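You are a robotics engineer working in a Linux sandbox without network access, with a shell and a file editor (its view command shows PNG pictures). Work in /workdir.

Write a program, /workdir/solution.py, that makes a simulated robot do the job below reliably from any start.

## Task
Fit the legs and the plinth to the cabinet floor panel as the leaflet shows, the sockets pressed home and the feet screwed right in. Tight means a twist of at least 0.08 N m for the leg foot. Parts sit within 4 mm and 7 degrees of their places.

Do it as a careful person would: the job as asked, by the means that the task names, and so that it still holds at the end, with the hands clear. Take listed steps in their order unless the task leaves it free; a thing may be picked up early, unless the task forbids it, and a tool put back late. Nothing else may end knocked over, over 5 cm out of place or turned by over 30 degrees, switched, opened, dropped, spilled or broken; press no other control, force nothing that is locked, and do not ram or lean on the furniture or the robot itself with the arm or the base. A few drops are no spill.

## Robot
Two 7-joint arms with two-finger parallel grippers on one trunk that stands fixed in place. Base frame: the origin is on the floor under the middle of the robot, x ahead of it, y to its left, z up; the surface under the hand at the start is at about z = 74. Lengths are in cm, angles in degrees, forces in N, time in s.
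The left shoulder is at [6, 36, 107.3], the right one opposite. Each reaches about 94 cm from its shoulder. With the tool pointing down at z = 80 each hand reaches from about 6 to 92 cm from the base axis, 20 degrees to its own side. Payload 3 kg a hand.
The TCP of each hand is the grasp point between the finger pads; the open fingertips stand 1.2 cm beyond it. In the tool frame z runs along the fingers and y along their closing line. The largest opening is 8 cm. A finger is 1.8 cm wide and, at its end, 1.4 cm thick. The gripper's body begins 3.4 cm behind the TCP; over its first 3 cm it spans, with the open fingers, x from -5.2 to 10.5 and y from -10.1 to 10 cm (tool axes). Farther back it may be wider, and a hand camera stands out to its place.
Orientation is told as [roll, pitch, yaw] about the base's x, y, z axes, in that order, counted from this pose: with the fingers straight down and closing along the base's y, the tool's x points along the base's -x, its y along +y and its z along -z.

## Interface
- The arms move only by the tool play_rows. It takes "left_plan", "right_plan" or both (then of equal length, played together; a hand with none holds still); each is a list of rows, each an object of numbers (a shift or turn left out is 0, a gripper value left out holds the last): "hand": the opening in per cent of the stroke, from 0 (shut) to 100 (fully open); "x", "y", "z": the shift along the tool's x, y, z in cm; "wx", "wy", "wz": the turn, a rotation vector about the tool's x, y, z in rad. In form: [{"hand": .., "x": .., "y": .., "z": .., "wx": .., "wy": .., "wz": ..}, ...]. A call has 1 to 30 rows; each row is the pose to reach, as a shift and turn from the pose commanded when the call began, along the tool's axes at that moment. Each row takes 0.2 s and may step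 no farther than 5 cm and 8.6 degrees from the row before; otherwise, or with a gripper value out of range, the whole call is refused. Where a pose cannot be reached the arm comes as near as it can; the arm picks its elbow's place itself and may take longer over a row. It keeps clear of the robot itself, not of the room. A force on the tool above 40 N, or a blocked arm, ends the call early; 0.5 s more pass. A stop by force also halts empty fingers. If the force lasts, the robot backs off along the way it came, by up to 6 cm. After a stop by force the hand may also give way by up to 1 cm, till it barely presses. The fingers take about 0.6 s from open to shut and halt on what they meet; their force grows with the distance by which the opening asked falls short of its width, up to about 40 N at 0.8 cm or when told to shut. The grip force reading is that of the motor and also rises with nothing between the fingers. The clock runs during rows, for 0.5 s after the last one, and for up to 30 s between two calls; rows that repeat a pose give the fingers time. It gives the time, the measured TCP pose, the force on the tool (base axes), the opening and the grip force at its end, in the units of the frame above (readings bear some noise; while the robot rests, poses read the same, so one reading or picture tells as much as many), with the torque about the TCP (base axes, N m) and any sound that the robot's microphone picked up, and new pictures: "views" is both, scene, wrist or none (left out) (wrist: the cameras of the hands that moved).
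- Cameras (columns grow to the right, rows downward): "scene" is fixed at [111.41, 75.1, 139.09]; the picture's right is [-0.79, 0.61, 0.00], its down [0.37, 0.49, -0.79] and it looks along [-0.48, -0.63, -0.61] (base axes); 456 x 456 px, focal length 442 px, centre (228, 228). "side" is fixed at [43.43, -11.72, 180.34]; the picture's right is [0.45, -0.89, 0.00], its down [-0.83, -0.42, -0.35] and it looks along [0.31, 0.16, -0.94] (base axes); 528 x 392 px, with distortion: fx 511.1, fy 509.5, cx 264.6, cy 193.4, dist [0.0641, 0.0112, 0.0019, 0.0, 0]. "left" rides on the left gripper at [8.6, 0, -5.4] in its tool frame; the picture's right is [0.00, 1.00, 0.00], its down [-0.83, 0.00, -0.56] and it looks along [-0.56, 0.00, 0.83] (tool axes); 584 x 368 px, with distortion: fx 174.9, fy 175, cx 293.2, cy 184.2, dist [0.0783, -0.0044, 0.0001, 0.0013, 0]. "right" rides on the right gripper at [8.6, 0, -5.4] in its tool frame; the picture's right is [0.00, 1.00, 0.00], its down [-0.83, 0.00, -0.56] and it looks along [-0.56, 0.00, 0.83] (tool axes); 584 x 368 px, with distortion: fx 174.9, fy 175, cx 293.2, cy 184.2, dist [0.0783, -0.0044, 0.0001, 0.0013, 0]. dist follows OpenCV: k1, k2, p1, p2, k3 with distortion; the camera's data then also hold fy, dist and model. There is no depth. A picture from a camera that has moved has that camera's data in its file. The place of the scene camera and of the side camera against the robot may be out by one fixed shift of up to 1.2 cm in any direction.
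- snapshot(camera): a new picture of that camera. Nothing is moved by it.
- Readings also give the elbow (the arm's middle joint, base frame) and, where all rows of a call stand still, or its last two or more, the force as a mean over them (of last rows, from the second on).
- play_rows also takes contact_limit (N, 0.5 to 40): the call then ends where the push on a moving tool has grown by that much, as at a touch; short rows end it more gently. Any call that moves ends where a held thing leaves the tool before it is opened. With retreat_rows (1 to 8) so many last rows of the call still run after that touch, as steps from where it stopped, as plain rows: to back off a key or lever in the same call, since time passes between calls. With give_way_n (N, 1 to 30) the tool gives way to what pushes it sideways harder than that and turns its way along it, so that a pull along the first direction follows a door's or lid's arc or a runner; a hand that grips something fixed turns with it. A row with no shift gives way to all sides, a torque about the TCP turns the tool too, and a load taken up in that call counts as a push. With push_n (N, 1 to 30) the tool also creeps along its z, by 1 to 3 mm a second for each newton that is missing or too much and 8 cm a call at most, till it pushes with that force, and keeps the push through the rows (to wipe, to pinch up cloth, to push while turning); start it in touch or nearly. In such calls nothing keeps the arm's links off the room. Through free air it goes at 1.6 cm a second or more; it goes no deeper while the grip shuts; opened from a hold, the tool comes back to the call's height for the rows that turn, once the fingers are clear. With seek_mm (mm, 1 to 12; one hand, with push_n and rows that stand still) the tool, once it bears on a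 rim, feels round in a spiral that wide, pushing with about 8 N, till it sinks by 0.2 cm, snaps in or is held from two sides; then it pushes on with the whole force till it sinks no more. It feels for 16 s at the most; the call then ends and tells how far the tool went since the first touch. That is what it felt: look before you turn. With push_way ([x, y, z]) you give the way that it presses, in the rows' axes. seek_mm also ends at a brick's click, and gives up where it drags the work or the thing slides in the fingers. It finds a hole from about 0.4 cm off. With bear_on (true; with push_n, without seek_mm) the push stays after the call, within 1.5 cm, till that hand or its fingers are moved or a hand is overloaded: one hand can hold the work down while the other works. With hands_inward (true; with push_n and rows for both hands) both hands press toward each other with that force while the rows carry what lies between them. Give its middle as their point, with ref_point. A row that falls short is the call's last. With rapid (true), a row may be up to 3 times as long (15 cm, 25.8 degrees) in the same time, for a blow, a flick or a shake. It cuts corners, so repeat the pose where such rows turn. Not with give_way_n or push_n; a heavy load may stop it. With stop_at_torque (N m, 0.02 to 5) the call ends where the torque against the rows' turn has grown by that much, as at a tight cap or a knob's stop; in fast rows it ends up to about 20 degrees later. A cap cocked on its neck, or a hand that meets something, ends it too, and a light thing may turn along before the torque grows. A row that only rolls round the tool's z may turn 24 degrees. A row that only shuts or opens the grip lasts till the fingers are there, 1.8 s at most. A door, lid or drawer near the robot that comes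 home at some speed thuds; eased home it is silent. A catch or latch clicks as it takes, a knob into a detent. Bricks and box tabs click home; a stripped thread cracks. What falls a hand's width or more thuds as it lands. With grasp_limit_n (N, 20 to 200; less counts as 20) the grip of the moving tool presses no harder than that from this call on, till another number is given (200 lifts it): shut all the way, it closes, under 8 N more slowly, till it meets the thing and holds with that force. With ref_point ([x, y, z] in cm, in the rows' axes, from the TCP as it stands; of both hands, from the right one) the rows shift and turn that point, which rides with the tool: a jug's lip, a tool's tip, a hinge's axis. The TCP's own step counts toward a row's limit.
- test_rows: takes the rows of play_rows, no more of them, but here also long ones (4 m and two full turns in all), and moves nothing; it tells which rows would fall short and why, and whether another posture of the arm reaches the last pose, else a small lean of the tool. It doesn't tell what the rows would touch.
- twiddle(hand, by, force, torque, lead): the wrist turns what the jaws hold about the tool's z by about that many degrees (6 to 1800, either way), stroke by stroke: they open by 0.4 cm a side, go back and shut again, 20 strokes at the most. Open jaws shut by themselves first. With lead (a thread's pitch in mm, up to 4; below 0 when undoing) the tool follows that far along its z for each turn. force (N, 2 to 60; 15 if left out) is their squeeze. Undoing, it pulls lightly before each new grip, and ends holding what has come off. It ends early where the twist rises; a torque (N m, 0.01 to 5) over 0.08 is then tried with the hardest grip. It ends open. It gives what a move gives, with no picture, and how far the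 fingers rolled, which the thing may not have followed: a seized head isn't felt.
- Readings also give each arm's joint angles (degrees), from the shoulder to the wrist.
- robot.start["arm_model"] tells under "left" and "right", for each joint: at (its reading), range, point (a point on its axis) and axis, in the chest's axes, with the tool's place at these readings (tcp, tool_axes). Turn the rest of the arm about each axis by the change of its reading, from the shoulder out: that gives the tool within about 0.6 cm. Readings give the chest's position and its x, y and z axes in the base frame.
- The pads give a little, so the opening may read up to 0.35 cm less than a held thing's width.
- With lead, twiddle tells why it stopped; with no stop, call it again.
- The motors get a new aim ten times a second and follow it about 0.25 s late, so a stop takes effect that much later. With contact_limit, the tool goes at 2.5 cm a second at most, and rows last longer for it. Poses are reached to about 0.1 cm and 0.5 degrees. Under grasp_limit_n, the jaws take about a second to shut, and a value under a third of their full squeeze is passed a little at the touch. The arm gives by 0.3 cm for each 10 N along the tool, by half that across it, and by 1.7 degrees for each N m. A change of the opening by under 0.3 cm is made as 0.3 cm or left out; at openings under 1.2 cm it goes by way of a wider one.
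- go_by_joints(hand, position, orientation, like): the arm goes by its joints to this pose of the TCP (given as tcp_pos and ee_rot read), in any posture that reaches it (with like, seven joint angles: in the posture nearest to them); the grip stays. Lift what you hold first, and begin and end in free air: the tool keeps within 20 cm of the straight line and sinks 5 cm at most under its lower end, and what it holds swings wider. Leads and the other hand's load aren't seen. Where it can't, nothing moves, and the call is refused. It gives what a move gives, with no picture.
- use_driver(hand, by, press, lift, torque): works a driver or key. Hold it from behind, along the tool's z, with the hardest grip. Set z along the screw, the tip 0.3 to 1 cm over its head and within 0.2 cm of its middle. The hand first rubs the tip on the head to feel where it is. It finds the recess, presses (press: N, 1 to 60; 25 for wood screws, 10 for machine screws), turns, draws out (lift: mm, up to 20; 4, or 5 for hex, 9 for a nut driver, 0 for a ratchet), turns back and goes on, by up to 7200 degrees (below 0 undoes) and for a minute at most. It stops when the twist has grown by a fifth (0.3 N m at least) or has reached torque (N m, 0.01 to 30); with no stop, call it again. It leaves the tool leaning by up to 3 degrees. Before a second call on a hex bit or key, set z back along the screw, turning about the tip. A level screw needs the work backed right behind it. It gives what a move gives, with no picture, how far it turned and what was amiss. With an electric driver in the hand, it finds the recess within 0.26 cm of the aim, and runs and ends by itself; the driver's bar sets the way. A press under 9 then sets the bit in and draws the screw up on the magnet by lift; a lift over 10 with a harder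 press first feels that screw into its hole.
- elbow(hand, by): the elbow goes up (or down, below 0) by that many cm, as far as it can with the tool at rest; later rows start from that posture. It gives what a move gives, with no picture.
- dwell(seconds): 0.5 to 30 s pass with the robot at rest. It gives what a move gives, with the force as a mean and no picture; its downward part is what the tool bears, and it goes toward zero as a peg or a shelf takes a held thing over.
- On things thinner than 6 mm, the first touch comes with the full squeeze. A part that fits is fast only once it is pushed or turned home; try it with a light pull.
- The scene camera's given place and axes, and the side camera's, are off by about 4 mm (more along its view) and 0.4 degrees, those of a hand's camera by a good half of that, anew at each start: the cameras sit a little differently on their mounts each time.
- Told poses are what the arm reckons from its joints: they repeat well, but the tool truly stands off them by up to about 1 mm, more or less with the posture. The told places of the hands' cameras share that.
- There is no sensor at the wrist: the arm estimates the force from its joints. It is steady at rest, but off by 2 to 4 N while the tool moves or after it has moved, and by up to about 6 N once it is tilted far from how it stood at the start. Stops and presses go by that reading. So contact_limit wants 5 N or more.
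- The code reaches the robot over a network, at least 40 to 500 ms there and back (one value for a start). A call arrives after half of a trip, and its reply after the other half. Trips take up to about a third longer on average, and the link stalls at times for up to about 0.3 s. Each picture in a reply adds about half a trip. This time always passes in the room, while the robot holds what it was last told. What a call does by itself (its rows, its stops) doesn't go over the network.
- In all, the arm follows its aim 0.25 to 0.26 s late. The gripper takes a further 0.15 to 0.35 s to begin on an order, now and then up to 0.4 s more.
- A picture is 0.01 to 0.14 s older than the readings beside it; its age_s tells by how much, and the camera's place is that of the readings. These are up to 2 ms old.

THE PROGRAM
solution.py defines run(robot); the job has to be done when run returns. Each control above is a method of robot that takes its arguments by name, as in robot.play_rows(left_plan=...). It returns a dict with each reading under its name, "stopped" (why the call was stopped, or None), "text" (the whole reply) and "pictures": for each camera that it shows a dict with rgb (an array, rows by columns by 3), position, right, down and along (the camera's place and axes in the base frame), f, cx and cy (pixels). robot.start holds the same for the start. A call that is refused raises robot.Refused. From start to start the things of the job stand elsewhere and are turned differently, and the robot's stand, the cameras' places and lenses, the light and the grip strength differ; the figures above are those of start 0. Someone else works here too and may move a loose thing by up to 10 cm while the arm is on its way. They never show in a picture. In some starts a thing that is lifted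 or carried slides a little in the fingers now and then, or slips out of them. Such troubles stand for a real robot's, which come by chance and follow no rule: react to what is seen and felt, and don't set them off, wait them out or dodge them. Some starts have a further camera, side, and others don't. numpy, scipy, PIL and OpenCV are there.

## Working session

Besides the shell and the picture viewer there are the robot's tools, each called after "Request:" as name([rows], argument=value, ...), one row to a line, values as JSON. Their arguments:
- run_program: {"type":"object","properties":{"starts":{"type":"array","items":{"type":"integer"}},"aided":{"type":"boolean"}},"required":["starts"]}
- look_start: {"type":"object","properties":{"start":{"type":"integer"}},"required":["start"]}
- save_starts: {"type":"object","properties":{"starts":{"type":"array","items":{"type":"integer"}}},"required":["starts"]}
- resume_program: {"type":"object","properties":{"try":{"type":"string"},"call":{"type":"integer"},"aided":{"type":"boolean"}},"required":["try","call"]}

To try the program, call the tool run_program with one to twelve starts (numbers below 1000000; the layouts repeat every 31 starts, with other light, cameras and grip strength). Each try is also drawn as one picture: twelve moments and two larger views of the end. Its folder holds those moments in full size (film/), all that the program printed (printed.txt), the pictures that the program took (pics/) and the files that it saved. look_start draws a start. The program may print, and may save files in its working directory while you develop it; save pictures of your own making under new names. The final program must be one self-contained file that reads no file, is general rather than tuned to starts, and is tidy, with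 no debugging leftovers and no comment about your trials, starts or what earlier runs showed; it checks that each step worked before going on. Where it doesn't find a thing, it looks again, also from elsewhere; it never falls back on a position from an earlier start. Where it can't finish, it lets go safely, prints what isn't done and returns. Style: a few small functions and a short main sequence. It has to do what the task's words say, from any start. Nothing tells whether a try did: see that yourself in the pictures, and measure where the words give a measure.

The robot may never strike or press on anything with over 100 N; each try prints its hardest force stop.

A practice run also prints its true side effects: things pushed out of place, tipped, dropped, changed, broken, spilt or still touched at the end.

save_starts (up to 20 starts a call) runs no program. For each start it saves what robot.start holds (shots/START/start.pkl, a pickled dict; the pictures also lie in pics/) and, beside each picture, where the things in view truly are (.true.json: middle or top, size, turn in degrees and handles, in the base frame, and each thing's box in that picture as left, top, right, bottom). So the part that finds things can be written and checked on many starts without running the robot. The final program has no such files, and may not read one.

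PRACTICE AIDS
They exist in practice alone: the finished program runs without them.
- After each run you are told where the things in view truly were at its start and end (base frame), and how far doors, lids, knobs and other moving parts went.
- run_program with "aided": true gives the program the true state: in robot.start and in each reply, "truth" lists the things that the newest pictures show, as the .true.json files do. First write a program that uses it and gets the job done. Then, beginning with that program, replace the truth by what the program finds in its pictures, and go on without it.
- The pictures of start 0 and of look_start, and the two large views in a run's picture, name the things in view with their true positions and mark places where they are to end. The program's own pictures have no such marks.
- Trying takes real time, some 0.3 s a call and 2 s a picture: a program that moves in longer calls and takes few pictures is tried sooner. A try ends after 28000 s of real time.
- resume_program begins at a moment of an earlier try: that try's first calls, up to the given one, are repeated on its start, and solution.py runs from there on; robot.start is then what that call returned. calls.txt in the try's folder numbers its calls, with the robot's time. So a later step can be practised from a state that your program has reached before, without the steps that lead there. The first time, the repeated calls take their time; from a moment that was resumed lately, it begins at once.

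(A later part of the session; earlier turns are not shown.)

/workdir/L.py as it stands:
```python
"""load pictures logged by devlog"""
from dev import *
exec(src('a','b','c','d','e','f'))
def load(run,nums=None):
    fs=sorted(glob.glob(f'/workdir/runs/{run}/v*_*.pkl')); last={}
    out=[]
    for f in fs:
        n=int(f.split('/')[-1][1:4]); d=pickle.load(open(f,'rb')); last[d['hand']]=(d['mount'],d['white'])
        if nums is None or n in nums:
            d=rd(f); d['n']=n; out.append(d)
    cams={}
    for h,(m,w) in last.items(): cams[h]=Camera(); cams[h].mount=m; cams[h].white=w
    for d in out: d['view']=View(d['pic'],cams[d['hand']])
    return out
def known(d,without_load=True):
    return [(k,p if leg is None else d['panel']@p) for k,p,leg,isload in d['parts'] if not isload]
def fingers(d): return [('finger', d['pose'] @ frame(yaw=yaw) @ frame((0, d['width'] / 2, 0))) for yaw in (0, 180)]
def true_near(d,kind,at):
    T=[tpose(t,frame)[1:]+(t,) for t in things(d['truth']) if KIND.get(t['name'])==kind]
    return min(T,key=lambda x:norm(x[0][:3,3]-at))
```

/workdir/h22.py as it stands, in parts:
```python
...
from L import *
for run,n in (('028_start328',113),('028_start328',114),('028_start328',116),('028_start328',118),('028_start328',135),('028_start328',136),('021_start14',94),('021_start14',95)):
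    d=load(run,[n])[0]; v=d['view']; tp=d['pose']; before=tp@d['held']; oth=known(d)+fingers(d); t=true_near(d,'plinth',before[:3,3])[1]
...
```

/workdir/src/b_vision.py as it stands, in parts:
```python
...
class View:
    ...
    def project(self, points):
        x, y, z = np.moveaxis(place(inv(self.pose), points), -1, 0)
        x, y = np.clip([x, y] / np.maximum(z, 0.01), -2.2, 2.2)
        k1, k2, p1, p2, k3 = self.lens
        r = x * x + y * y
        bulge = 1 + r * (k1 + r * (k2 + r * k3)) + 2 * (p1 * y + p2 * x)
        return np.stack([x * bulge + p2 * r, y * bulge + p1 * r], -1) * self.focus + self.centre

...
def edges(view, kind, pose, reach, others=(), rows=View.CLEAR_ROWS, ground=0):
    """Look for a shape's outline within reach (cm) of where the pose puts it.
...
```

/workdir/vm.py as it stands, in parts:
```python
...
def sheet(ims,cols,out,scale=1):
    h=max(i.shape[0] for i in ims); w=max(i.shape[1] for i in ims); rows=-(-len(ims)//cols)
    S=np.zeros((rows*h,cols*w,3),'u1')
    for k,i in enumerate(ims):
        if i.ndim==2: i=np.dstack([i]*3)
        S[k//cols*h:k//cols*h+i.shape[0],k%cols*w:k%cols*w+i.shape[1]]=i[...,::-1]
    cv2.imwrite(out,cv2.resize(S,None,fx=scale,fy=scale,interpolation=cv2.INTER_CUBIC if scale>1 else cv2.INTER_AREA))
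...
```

```bash
cd /workdir; cat > h23.py <<'E'
from L import *
ims=[]
for run,n in (('028_start328',113),('028_start328',118),('028_start328',136),('021_start14',95)):
    d=load(run,[n])[0]; v=d['view']; tp=d['pose']; before=tp@d['held']; oth=known(d)+fingers(d); T,t=true_near(d,'plinth',before[:3,3])
    E=[edges(v,'plinth',T,.1,oth,rows=330)]
    im=(np.clip(v.rgb*.7,0,1)**.6*255).astype('u1'); im=cv2.resize(im,None,fx=2,fy=2,interpolation=cv2.INTER_CUBIC)
    for a in v.project(E[0][0]): cv2.circle(im,tuple((a*2).round().astype(int)),2,(255,0,0),-1)
    ims.append(im[:,430:760])
sheet(ims,4,'o.png',1)
E
python3 h23.py
```

```text
(no output)
```

View /workdir/o.png

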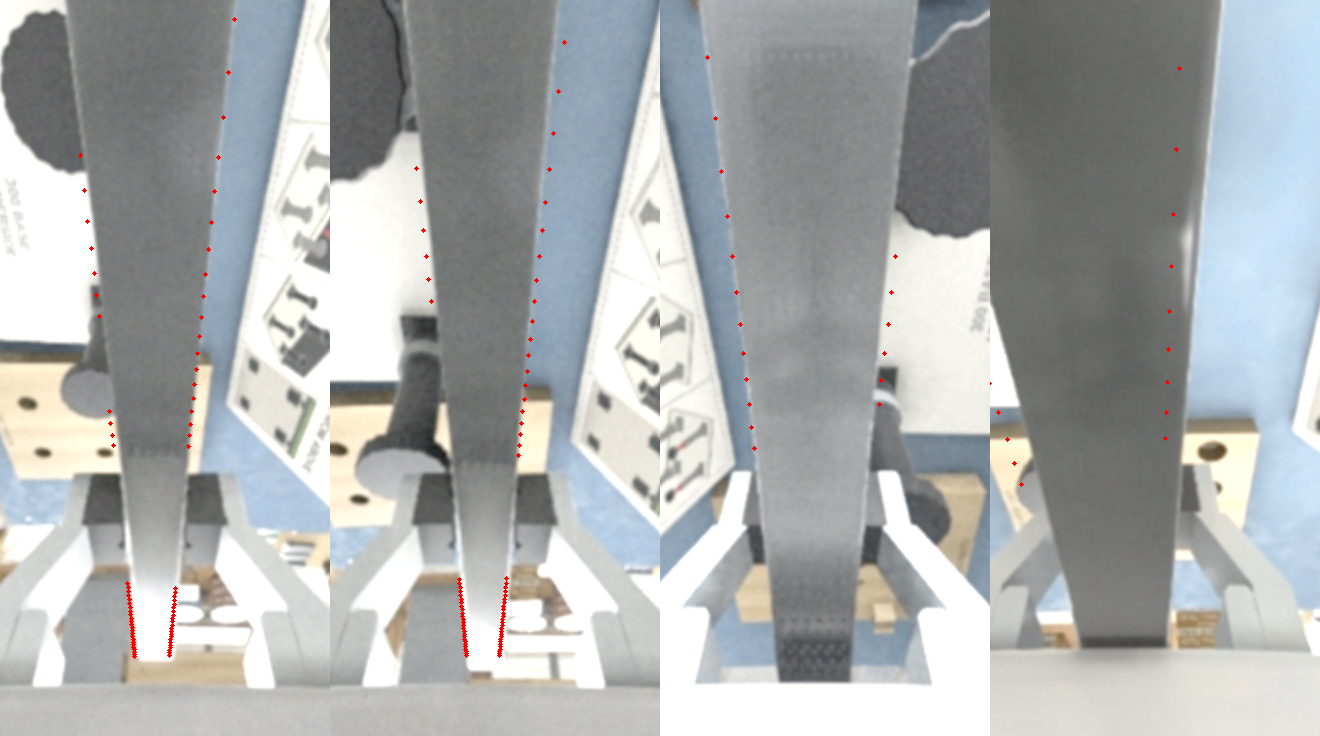

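```bash
cd /workdir && ls && wc -l src/*.py && cat mk.sh && cat src/a_geometry.py
```

```text
L.py
__pycache__
base.py
c1.py
c2.py
c3.py
dev.py
devlog.py
e1.py
e10.py
e2.py
e3.py
e4.py
e5.py
e6.py
e7.py
e8.py
e9.py
ed.py
geo.py
h1.py
h10.py
h11.py
h12.py
h13.py
h14.py
h15.py
h16.py
h17.py
h18.py
h19.py
h2.py
h20.py
h21.py
h22.py
h23.py
h3.py
h4.py
h5.py
h6.py
h7.py
h8.py
h9.py
lg.sh
m1.py
mk.sh
mont.py
o.png
o1.png
o2.png
p1.py
pics
q.py
runs
shots
solution.py
src
src_v1
src_v2
src_v3
start0
t1.py
t10.py
t11.py
t2.py
t3.py
t4.py
t5.py
t6.py
t7.py
t8.py
t9.py
tp.py
tp1.txt
tp2.txt
tt.py
u1.py
u2.py
u3.py
u4.py
u5.py
u6.py
u7.py
v
vm.py
x0.py
x1.py
xd.py
xe.py
xr.py
xs.py
  167 src/a_geometry.py
  362 src/b_vision.py
  152 src/c_arm.py
  233 src/d_bench.py
  146 src/e_plan.py
  304 src/f_steps.py
 1364 total
#!/bin/bash
# mk.sh [extra files]: solution.py = src/* + extras
cd /workdir; python3 - "$@" <<'PY'
import sys,glob
open('solution.py','w').write('\n\n'.join(open(f).read() for f in sorted(glob.glob('src/*.py')))+''.join(open(f).read() for f in sys.argv[1:]))
PY
python3 -m py_compile solution.py && wc -l solution.py
"""Fit four legs and a plinth to a cabinet floor panel, in the order of the leaflet.

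Lengths are in cm, angles in degrees, forces in N. Poses are 4 x 4 matrices in the base frame.
"""
import contextlib
import functools
import itertools
from collections import namedtuple

import cv2
import numpy as np
from numpy.linalg import inv, norm
from scipy import ndimage
from scipy.spatial import ConvexHull
from scipy.spatial.transform import Rotation

# ---------------------------------------------------------------- poses

UP = np.array([0.0, 0.0, 1.0])
FINGERS_DOWN = np.diag([-1.0, 1.0, -1.0, 1.0])


def frame(at=(0, 0, 0), yaw=0, pitch=0, roll=0):
    pose = np.eye(4)
    pose[:3, :3] = Rotation.from_euler('ZXY', [yaw, roll, pitch], degrees=True).as_matrix()
    pose[:3, 3] = at
    return pose


def tool(at, yaw=0, tilt=0):
    """A tool pose; with a tilt the fingers point forward, away from the hand's camera."""
    return frame(at, yaw, -tilt) @ FINGERS_DOWN


def shifted(pose, by):
    return frame(by) @ pose


def raised(pose, by):
    return shifted(pose, by * UP)


def nudged(pose, step, about):
    """The pose after a small shift and turn (six numbers; the turn in rad, about a point)."""
    change = np.eye(4)
    change[:3, :3] = Rotation.from_rotvec(step[3:]).as_matrix()
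    change[:3, 3] = step[:3] + about - change[:3, :3] @ about
    return change @ pose


def place(pose, points):
    return points @ pose[:3, :3].T + pose[:3, 3]


def heading(pose):
    return np.degrees(np.arctan2(pose[1, 0], pose[0, 0]))


def lean(pose):
    return np.degrees(np.arccos(np.clip(abs(pose[2, 2]), 0, 1)))


def angle_between(one, other):
    return np.degrees(np.arccos(np.clip(((one * other)[:3, :3].sum() - 1) / 2, -1, 1)))


def wrap(angle, period=360):
    return (angle + period / 2) % period - period / 2


def unit(vectors):
    return vectors / (norm(vectors, axis=-1, keepdims=True) + 1e-12)


# ---------------------------------------------------------------- shapes

class Solid:
    """A convex piece of a shape, with points strung along its edges; a rim is only a line on a top face."""

    def __init__(self, corners, rim=False):
        self.corners, self.rim = np.array(corners, float), rim
        hull = ConvexHull(self.corners)
        self.planes = np.unique(hull.equations.round(6), axis=0)
        marks = []
        for face, k in np.ndindex(hull.neighbors.shape):
            one, other = hull.equations[[face, hull.neighbors[face, k]], :3]
            if face < hull.neighbors[face, k] and one @ other < 0.9999:
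                a, b = self.corners[np.delete(hull.simplices[face], k)]
                count = max(int(norm(b - a) / (0.25 if rim else 0.35)), 1)
                marks += [(a + (b - a) * (i + 0.5) / count, b - a, one, other) for i in range(count)]
        self.points, self.ways, self.one, self.other = np.transpose(marks, (1, 0, 2))

    def outline(self, eye):
        """The edge points on the outline seen from eye, their outward normals, and whether they are a rim's."""
        sight = self.points - eye
        chosen = (sight * self.one).sum(1) * (sight * self.other).sum(1) < 0
        chosen &= not self.rim or unit(sight.mean(0))[2] < -0.15
        normals = unit(np.cross(self.ways[chosen], sight[chosen]))
        outward = np.sign((normals * (self.one + self.other)[chosen]).sum(1))
        return self.points[chosen], normals * outward[:, None], np.full(len(normals), self.rim)

    def entry(self, eye, points):
        """Where the sight lines to the points enter the solid (1 at the point, inf if never)."""
        slope = (points - eye) @ self.planes[:, :3].T + 1e-12
        cross = -(self.planes[:, :3] @ eye + self.planes[:, 3]) / slope
        first = np.where(slope < 0, cross, 0).max(1)
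        return np.where(first < np.where(slope > 0, cross, np.inf).min(1), first, np.inf)

    def depth(self, points):
        """Roughly how far inside the points lie; below zero outside."""
        return -(points @ self.planes[:, :3].T + self.planes[:, 3]).max(-1)


def box(xs, ys, zs, rim=False):
    return Solid(list(itertools.product(xs, ys, zs)), rim)


def rod(radii, zs, y=0, sides=24, rim=False):
    turns = np.arange(sides) * 2 * np.pi / sides
    return Solid([(r * np.cos(a), y + r * np.sin(a), z) for a in turns for r, z in np.broadcast(radii, zs)], rim)


TABLE, PANEL_TOP, TRAY_TOP = 74.0, 75.8, 76.4
SAFE_LEVEL = 91.0  # no part stands higher
PANEL_HALF = (14.6, 13.2)
LEGS = [(7.5, 8.8), (7.5, -8.8), (-9.7, 8.8), (-9.7, -8.8)]  # the first two at the green edge
PEG = 1.6

# Each shape stands as it does when fitted, with its x toward the green edge.
SHAPES = {
    'socket': [box((-2.17, 2.17), (-2.77, 2.77), (0, 0.4)), rod(2.02, (0.4, 2.6)),
               rod(0.4, (-1.1, 0), y=PEG, sides=8), rod(0.4, (-1.1, 0), y=-PEG, sides=8),
               rod(1.5, (2.59, 2.6), sides=6, rim=True)],
    'tube': [rod(1.48, (0.05, 2.15), sides=6), rod((1.6, 1.6, 1.42), (2.15, 11.4, 11.6))],
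    'clip': [rod(2.06, (0, 1.4)), box((1.9, 3.5), (-0.28, 0.28), (0, 1.4)), box((3.5, 3.75), (-1, 1), (0, 1.4)),
             rod(1.64, (1.39, 1.4), sides=32, rim=True), rod(2.06, (1.39, 1.4), rim=True),
             box((2.2, 3.4), (-0.28, 0.28), (1.39, 1.4), rim=True), box((3.5, 3.75), (-1, 1), (1.39, 1.4), rim=True)],
    'foot': [rod(1.0, (0, 2.2), sides=12), rod(2.62, (2.2, 3.5))],
    'plinth': [box((-0.8, 0.8), (-13.2, 13.2), (0, 14.5)),
               box((-1.7, -0.8), (7.3, 10.3), (1.85, 4.5)), box((-1.7, -0.8), (-10.3, -7.3), (1.85, 4.5))],
    'panel': [box((-PANEL_HALF[0], PANEL_HALF[0]), (-PANEL_HALF[1], PANEL_HALF[1]), (TABLE - PANEL_TOP, 0))],
    'spigot': [rod(1.48, (0.05, 2.15), sides=6)],
    'finger': [Solid([(x, y, z) for x in (-1, 1) for z, thick in ((1.3, 1.5), (-3.4, 3)) for y in (0, thick)])],
    'holes': [rod(0.47, (-0.01, 0), y=y, sides=12) for y in (PEG, -PEG)],
}

# count: how many there are; grip: the least and most width between the jaws; tips: the fingertips' height on the
# part; period: the turn after which it fits again. Heights over the panel: entry, where it meets
# what takes it; release, where the hand lets go; home, where it ends. hover: how far over its
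# entry it is held for a last look.
Kind = namedtuple('Kind', 'count grip tips tilts period hover entry release home')
KINDS = {
    'socket': Kind(4, (3.3, 4.4), 0.7, (0, 12, 25, 38), 180, 6, 1.1, 0, 0),
    'tube': Kind(4, (2.8, 3.5), 7.75, (0, 12, 24, 36, 48), 60, 4.5, 2.6, 0.4, 0.4),
    'clip': Kind(2, (5.4, 6.1), 0.25, (0, 8), 360, 5, 12, 7.9, 2.6),
    'foot': Kind(4, (4.8, 5.6), 2.2, (0, 14, 28, 40, 52), 15, 4.5, 12, 11.45, 9.85),
    'plinth': Kind(1, (1.2, 1.9), 10.7, (0, 5), 360, 4, 4, 0, 0),
}


def over_panel(panel, points):
    return (abs(place(inv(panel), points)[..., :2]) < PANEL_HALF).all(-1)


def seat(kind, leg, height):
    """Where a part goes, in the panel's frame, at a height over the panel."""
    return frame((LEGS[0][0] + 4.72, 0, height) if kind == 'plinth' else (*LEGS[leg], height))
```

```bash
cd /workdir && cat src/b_vision.py
```

```text
# ---------------------------------------------------------------- seeing

class Camera:
    """What is learnt about a hand camera: how it sits on its mount, and its white."""

    def __init__(self):
        self.mount = np.eye(4)
        self.white = None


class View:
    """One picture of a hand camera, in balanced colours."""
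    CLEAR_ROWS = 228  # the fingers stand below this row

    def __init__(self, picture, camera):
        self.camera = camera
        self.told = np.eye(4)
        self.told[:3] = np.transpose([picture[key] for key in ('right', 'down', 'along', 'position')])
        self.focus = np.array([picture['f'], picture.get('fy', picture['f'])])
        self.centre = np.array([picture['cx'], picture['cy']])
        self.lens = picture.get('dist', np.zeros(5))
        rgb = cv2.GaussianBlur(np.float32(picture['rgb']), (0, 0), 0.7)
        if camera.white is None:
            camera.white = white_of(rgb)
        self.rgb = rgb / camera.white / rgb.mean()
        self.light = self.rgb.mean(2)
        self.blue = self.rgb[..., 2] - self.rgb[..., 0]
        self.cues = np.dstack([self.light, 2 * abs(self.blue)])  # all round is lighter or more coloured than a part

    @property
    def pose(self):
        return self.told @ self.camera.mount

    @property
    def eye(self):
        return self.pose[:3, 3]

    def project(self, points):
        x, y, z = np.moveaxis(place(inv(self.pose), points), -1, 0)
        x, y = np.clip([x, y] / np.maximum(z, 0.01), -2.2, 2.2)
        k1, k2, p1, p2, k3 = self.lens
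        r = x * x + y * y
        bulge = 1 + r * (k1 + r * (k2 + r * k3)) + 2 * (p1 * y + p2 * x)
        return np.stack([x * bulge + p2 * r, y * bulge + p1 * r], -1) * self.focus + self.centre

    def sample(self, image, points, rows=CLEAR_ROWS):
        """The image's values at these points of the room; NaN where they are out of sight."""
        spots = np.float32(self.project(points)).reshape(-1, 2)
        sheet = np.resize(spots, (len(spots) // 256 + 1, 256, 2))
        values = cv2.remap(image[:rows], sheet, None, cv2.INTER_LINEAR, borderValue=(np.nan,) * 4)
        return values.reshape(-1, *image.shape[2:])[:len(spots)].reshape(points.shape[:-1] + image.shape[2:])

    def on_level(self, points, level):
        """Where the sight lines through the points meet a level."""
        sight = points - self.eye
        return self.eye + sight * (level - self.eye[2]) / np.minimum(sight[..., 2:], -1e-3)

    def bare(self, points, panel):
        """Whether bare table, tray or panel shows at the points, so that nothing stands there."""
        blue, light = self.sample(self.blue, points), self.sample(self.light, points)
        on_panel = over_panel(panel, self.on_level(points, PANEL_TOP))
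        return (blue > 0.13 * (light + 0.4)) | (-blue > 0.21 * (light + 0.3)) | (on_panel & (light > 0.95))


def white_of(rgb):
    """The colour cast of a picture, from its bright and nearly grey pixels."""
    pixels = rgb.reshape(-1, 3)
    pixels = pixels[pixels.max(1) < 245]
    pixels = pixels[pixels.min(1) > np.percentile(pixels.min(1), 75)]
    return np.float32(np.median(pixels / pixels.mean(1, keepdims=True), 0) / [1.02, 1.01, 0.97])


def edges(view, kind, pose, reach, others=(), rows=View.CLEAR_ROWS, ground=0):
    """Look for a shape's outline within reach (cm) of where the pose puts it.

    Gives, for each point of the outline in sight: the point, its outward normal, how far out
    the picture's edge lies, the size of a pixel there and the edge's strength.
    """
    eye = place(inv(pose), view.eye)
    points, normals, rims = map(np.concatenate, zip(*(solid.outline(eye) for solid in SHAPES[kind])))
    points, normals = place(pose, points), normals @ pose[:3, :3].T
    free = points[:, 2] > ground - 0.25
    for other, at in ((kind, pose), *others):
        back = inv(at)
        beside = place(back, points + normals * (0.08 if at is pose else 0.25))
        for solid in SHAPES[other]:
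            entry = solid.entry(place(back, view.eye), beside)
            clear = view.eye[2] + np.minimum(entry, 1e3) * (points[:, 2] - view.eye[2]) < ground
            free &= clear | rims & (at is pose or entry > 1)
    points, normals, rims = points[free], normals[free], rims[free]
    pixel = norm(points - view.eye, axis=1) / view.focus[0]
    span = np.maximum(reach, 1.5 * pixel)[:, None] * np.linspace(-1, 1, 15)
    line = points[:, None] + normals[:, None] * span[..., None]
    half = normals[:, None] * pixel[:, None, None] * 0.7
    outer, inner = view.sample(view.cues, np.array([line + half, line - half]), rows)
    rise = norm(np.where(rims[:, None, None] | (outer > inner), outer - inner, 0 * outer * inner), axis=-1)
    seen = ~np.isnan(rise).any(1)
    rise, span = rise[seen], span[seen]
    index = np.arange(len(rise))
    best = np.clip((rise * (1 - 0.3 * np.linspace(-1, 1, 15) ** 2)).argmax(1), 1, 13)
    before, peak, after = (rise[index, best + k] for k in (-1, 0, 1))
    between = np.clip((after - before) / np.maximum(4 * peak - 2 * before - 2 * after, 1e-6), -1, 1)
    offsets = span[index, best] + between * span[:, -1] / 7
    return points[seen], normals[seen], offsets, pixel[seen], np.clip(peak / 0.1, 0, 1)


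def slopes(points, normals, about):
    """How each outline point moves along its normal under a small shift and turn."""
    return np.hstack([normals, np.cross(points - about, normals)])


def trust(offsets, pixel, strength, reach):
    return strength / (1 + (offsets / np.maximum(reach / 3, pixel / 2)) ** 2) ** 2 / (2 * pixel) ** 2


def fit(measure, pose, freedom, pivot=None, reaches=(0.7, 0.7, 0.4, 0.4, 0.2, 0.2), fewest=25):
    """Move a pose till its outline lies on the pictures' edges.

    measure(pose, reach) lists edges; freedom tells how far the pose may be out along (cm) and
    about (degrees) the axes of the pivot. Gives the pose and the share of the outline that is met.
    """
    pivot = frame(pose[:3, 3]) if pivot is None else pivot
    spread = np.kron(np.eye(2), pivot[:3, :3]) * np.r_[freedom[:3], np.radians(freedom[3:])]
    moved = np.zeros(6)
    for reach in reaches:
        points, normals, offsets, pixel, strength = map(np.concatenate, zip(*measure(pose, reach)))
        slope = slopes(points, normals, pivot[:3, 3]) @ spread
        weighted = slope.T * trust(offsets, pixel, strength, reach)
        step = np.linalg.solve(weighted @ slope + np.eye(6), weighted @ offsets - moved)
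        moved += step
        pose = nudged(pose, spread @ step, pivot[:3, 3])
    met = strength * (abs(offsets - slope @ step) < 0.04 + 0.6 * pixel)
    return pose, met.sum() / max(len(met), fewest)


def calibrate(views, panel):
    """Find the panel's pose and how the cameras sit on their mounts from the panel's holes."""
    cameras = list({view.camera: None for view in views})
    spread = np.r_[2, 2, 0.01, 0, 0, 0.1, np.tile([0.3, 0.3, 0.3, 0.007, 0.007, 0.007], len(cameras))]
    moved = np.zeros(len(spread))
    for reach in (0.7, 0.7, 0.5, 0.5, 0.3, 0.3, 0.2, 0.2):
        matrix, pull, met = np.eye(len(spread)), -moved, []
        for view, leg in itertools.product(views, LEGS):
            points, normals, offsets, pixel, strength = edges(view, 'holes', panel @ frame((*leg, 0)), reach)
            slope = np.zeros((len(points), len(spread)))
            slope[:, :6] = slopes(points, normals, panel[:3, 3])
            first = 6 + 6 * cameras.index(view.camera)
            slope[:, first:first + 6] = -slopes(points, normals, view.eye) @ np.kron(np.eye(2), view.pose[:3, :3])
            weighted = (slope * spread).T * trust(offsets, pixel, strength, reach) * 4
            matrix, pull = matrix + weighted @ (slope * spread), pull + weighted @ offsets
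            met += list(strength * (abs(offsets) < 0.04 + 0.6 * pixel))
        step = np.linalg.solve(matrix, pull)
        moved += step
        panel_step, *camera_steps = (spread * step).reshape(-1, 6)
        panel = nudged(panel, panel_step, panel[:3, 3])
        for camera, change in zip(cameras, camera_steps):
            camera.mount = camera.mount @ nudged(np.eye(4), change, np.zeros(3))
    return panel, sum(met) / max(len(met), 100)


class Grid:
    """Cells over the bench, at a list of levels."""
    LOW, HIGH = np.array([42.0, -55.0]), np.array([102.0, 70.0])

    def __init__(self, size, levels):
        self.size, self.levels = size, np.array(levels, float)
        xs, ys = (np.arange(low, high, size) for low, high in zip(self.LOW, self.HIGH))
        self.points = np.stack(np.meshgrid(xs, ys, self.levels, indexing='ij'), -1)

    def cells(self, points):
        """The indices of the cells under the points."""
        steps = np.round((points[:, :2] - self.LOW) / self.size).astype(int)
        return tuple(np.clip(steps, 0, np.subtract(self.points.shape[:2], 1)).T)

    def mean(self, values, cells, marks):
        """For each cell (two indices) the mean of the values at the marks (dx, dy, z) around it."""
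        steps = np.round(marks[:, :2] / self.size).astype(int)
        level = abs(marks[:, 2:] - self.levels).argmin(1)
        flat = (cells[:, :1] + steps[:, 0]) * values.shape[1] + cells[:, 1:] + steps[:, 1]
        return values.take(flat * values.shape[2] + level, mode='clip').mean(1)

    def heights(self, things, margin, ground=0):
        """A map of the highest of the things (kind and pose) within a margin of each cell."""
        heights = np.zeros(self.points.shape[:2], np.float32) + np.float32(ground)
        for corners in (place(pose, solid.corners) for kind, pose in things for solid in SHAPES[kind]):
            outline = cv2.convexHull(np.int32((corners[:, 1::-1] - self.LOW[::-1]) / self.size * 16))
            heights = np.maximum(heights, cv2.fillConvexPoly(0 * heights, outline, corners[:, 2].max(), shift=4))
        size = 2 * round(margin / self.size) + 1
        return cv2.dilate(heights, cv2.getStructuringElement(cv2.MORPH_ELLIPSE, (size, size)))


def spot_panel(views):
    """Search the bench for a white board with a green far edge. Gives a rough pose and a score."""
    grid = Grid(0.4, [PANEL_TOP])
    white, green = np.zeros((2, *grid.points.shape[:3]))
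    for view in views:
        red, mid, blue = np.moveaxis(view.rgb, 2, 0)
        plain = (view.rgb.min(2) > 1) & (abs(view.blue) < 0.15 * view.light)
        white = np.fmax(white, view.sample(np.float32(plain), grid.points))
        green = np.fmax(green, view.sample(np.clip((mid - np.maximum(red, blue)) * 8, 0, 1), grid.points))
    along = np.linspace(-0.9, 0.9, 12)

    def outline(margin):
        x, y = np.add(PANEL_HALF, margin)
        return [(-x, y * t, 0) for t in along] + [(x * t, side * y, 0) for t in along for side in (1, -1)]
    stripe = [(PANEL_HALF[0] - 0.4, PANEL_HALF[1] * t, 0) for t in along]
    cells = np.argwhere(ndimage.uniform_filter(white[..., 0], 51) > 0.5)
    best = (np.eye(4), 0)
    for yaw in range(-40, 41) if len(cells) else ():
        inner, outer, edge = (place(frame(yaw=yaw), np.array(m)) for m in (outline(-0.5), outline(0.7), stripe))
        score = grid.mean(white, cells, inner) - grid.mean(white, cells, outer) + grid.mean(green, cells, edge)
        if score.max() / 2 > best[1]:
            best = frame(grid.points[(*cells[score.argmax()], 0)], yaw), score.max() / 2
    return best


def carve(views, panel, grid):
    """1 in the cells where something may stand, 0 where a picture sees past to bare ground."""
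    filled = np.zeros(grid.points.shape[:3], np.float32)
    for row, points in zip(np.array_split(filled, 8), np.array_split(grid.points, 8)):
        points = points.reshape(-1, 3)
        left, sightings = np.arange(len(points)), np.zeros(len(points))
        for view in views:
            sightings[left] += ~np.isnan(view.sample(view.light, points[left]))
            left = left[~view.bare(points[left], panel)]
        row.flat[left] = np.where(sightings[left] > 1, 1, 0.5)
    return filled


def corners_of(kind, pose):
    return place(pose, np.vstack([solid.corners for solid in SHAPES[kind]]))


def points_of(kind):
    return np.vstack([solid.points for solid in SHAPES[kind]])


def middle(kind, pose):
    corners = corners_of(kind, np.eye(4))
    return place(pose, (corners.min(0) + corners.max(0)) / 2)


def resting(kind, ground, pitch=0, spin=0):
    """The pose of a part that rests on the ground, turned over so far, its middle over the origin."""
    pose = frame(pitch=pitch) @ frame(yaw=spin)
    return shifted(pose, [*-middle(kind, pose)[:2], ground - corners_of(kind, pose)[:, 2].min()])


def ground_under(kind, pose):
    """The level that hides what is below it of a part: pegs, spigots and studs stand in holes."""
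    return min(pose[2, 3] + 2.1 * (kind in ('tube', 'foot')), TRAY_TOP) if pose[2, 2] > 0.99 else TABLE


# The ways a loose part can lie: its kind, its pose at heading 0, the headings that look different,
# and how far it may be off that pose.
FIXED, LEVEL, ANYHOW = (0.1, 0.1, 0.3, 0.1, 0.1, 2), (1, 1, 0.03, 0.3, 0.3, 15), (1, 1, 1, 20, 20, 20)
LAID_OUT = [
    ('socket', frame(TRAY_TOP * UP), range(0, 180, 15), LEVEL),
    ('tube', frame((TRAY_TOP - 2.02) * UP), [0], LEVEL),
    ('foot', frame((TRAY_TOP - 2.02) * UP), [0], LEVEL),
    ('foot', resting('foot', TABLE, 55), range(0, 360, 20), LEVEL),
    ('clip', resting('clip', TRAY_TOP), range(0, 360, 15), LEVEL),
    ('plinth', frame(TRAY_TOP * UP), range(0, 180, 3), LEVEL),
]
FALLEN = [(kind, resting(kind, ground, pitch, spin), range(0, 360, step), ANYHOW)
          for kind, pitches, spins, step in (('socket', (5, 30, 55, 85, 115, 150, 175), (0, 45, 90, 135), 30),
                                             ('tube', (0, 20, 70, 90, 110), [0], 10),
                                             ('foot', (0, 30, 55, 90, 125, 150, 180), [0], 30),
                                             ('clip', (0, 30), (0, 90, 180, 270), 20))
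          for ground, pitch, spin in itertools.product((TABLE, 75.4, TRAY_TOP), pitches, spins)]
LEVELS = [74.7, 75.3, 76.0, 76.7, 77.5, 78.5, 79.3, 80.2, 82.5, 85.2, 89]


def stencil(kind, pose):
    """Points inside a part that lies so, and points of the free space round it."""
    span, gap = (17, 2.2) if kind == 'plinth' else (7.5, 0.5)
    flat = np.arange(-span, span, 0.3)
    points = np.stack(np.meshgrid(flat, flat, LEVELS, indexing='ij'), -1)
    own = place(inv(pose), points)
    inside = np.max([solid.depth(own) for solid in SHAPES[kind]], 0) > 0.05
    inside &= points[..., 2] > (78 if kind == 'plinth' else ground_under(kind, pose))  # a plinth mirrors the tray
    shaded = np.maximum.accumulate(inside[..., ::-1], 2)[..., ::-1]
    away = ndimage.distance_transform_edt(~shaded, (0.3, 0.3, 9))
    if kind == 'clip':
        inside &= norm(own[..., :2], axis=-1) > 1.6
    round_it = (away > gap) & (away < gap + 0.6) & inside.any((0, 1))
    return [marks[np.linspace(0, len(marks) - 1, 101).astype(int)] for marks in (points[inside], points[round_it])]


def guesses(filled, grid, stances, known):
    """Score, kind, pose and freedom where the filled cells look like a part, the best few of each stance."""
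    low = filled[..., 3:7].mean(2)
    unseen = ndimage.maximum_filter(ndimage.uniform_filter(low, 25) > 0.85, 17)
    lumps = ndimage.uniform_filter(np.max([low, filled[..., 7], filled[..., :2].mean(2) / 2], 0), 11) > 0.1
    cells = np.argwhere(lumps & ~unseen & (grid.heights(known, 0.9) == 0))
    for kind, stance, yaws, freedom in stances if len(cells) else ():
        inner, outer = stencil(kind, stance)
        scores = np.array([2 * grid.mean(filled, cells, place(frame(yaw=yaw), inner)) - 1
                           - grid.mean(filled, cells, place(frame(yaw=yaw), outer)) for yaw in yaws])
        for _ in range(7):
            turn, cell = np.unravel_index(scores.argmax(), scores.shape)
            if scores[turn, cell] < 0.2:
                break
            spot = frame([*grid.points[(*cells[cell], 0)][:2], 0], yaws[turn])
            yield scores[turn, cell], kind, spot @ stance, freedom
            scores[:, norm(cells - cells[cell], axis=1) * grid.size < 3] = 0


def fit_part(views, kind, pose, others, freedom):
    """Refine a part's pose in the nearest pictures that show it. Gives the pose and its quality."""
    centre = middle(kind, pose)
    views = sorted(views, key=lambda view: (np.isnan(view.sample(view.light, centre)), norm(view.eye - centre)))[:6]

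    def measure(at, reach):
        return [edges(view, kind, at, reach, others, ground=ground_under(kind, at)) for view in views]
    if kind == 'plinth':
        pose = fit(measure, pose, freedom, reaches=(1.5, 1.5, 1, 1))[0]
        pose = max((pose, pose @ frame(yaw=180)), key=lambda at: channel_shine(views, at))
    return fit(measure, pose, freedom, frame(centre))


def channel_shine(views, plinth):
    """How much brighter the plinth is where its metal channels should be than above them."""
    lips = np.array([(-1.7, side * y, z) for side in (1, -1) for y in (7.8, 9.8) for z in (2.7, 3.7)])
    shine = [view.sample(view.light, place(plinth, lips)) - view.sample(view.light, place(plinth, lips + (0.9, 0, 3.5)))
             for view in views if place(inv(plinth), view.eye)[0] < -6]
    return np.nansum(shine) / (np.isfinite(shine).sum() + 1)


def best_fit(views, kind, pose, others, freedom):
    """Fit a part and, while the fit is not good, try again with it turned or shifted."""
    yaws = {'socket': (13, -13, 26, -26, 60, -60), 'clip': range(15, 360, 15), 'plinth': ()}.get(kind, (13, -13))
    steps = [(0, 1.5, 0), (0, -1.5, 0)] if kind == 'plinth' else np.kron(np.eye(3)[:2], [[0.4], [-0.4]])
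    best = fit_part(views, kind, pose, others, freedom)
    for changes in ([frame(yaw=yaw) for yaw in yaws], [frame(step) for step in steps]):
        for start in [best[0] @ change for change in changes]:
            if 0.2 < best[1] < 0.85:
                other = fit_part(views, kind, start, others, freedom)
                best = other if other[1] > best[1] + 0.02 else best
    return best


def find_parts(views, panel, stances, known, least=0.5):
    """Find the parts, as kind and pose, that are lacking among the known ones."""
    grid = Grid(0.3, LEVELS)
    filled, found = carve(views, panel, grid), []

    def lacking(kind):
        return sum(other[0] == kind for other in known + found) < KINDS[kind].count

    def apart(kind, pose):
        return all(norm((middle(kind, pose) - middle(*other[:2]))[:2]) > 3 for other in known + found)
    for refine in (fit_part, best_fit):
        others = [thing[:2] for thing in known + found]
        likely = guesses(filled, grid, [stance for stance in stances if lacking(stance[0])], others)
        tried = [(score, kind, *refine(views, kind, pose, others, freedom), freedom)
                 for score, kind, pose, freedom in sorted(likely, key=lambda guess: -guess[0])[:40]]
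        for _, kind, pose, quality, freedom in sorted(tried, key=lambda guess: -guess[3] - guess[0] / 2):
            if quality > least and lacking(kind) and apart(kind, pose):
                found.append((kind, pose, freedom))
    return [(kind, best_fit(views, kind, pose, known + [other[:2] for other in found if other[1] is not pose], freedom)[0])
            for kind, pose, freedom in found]
```

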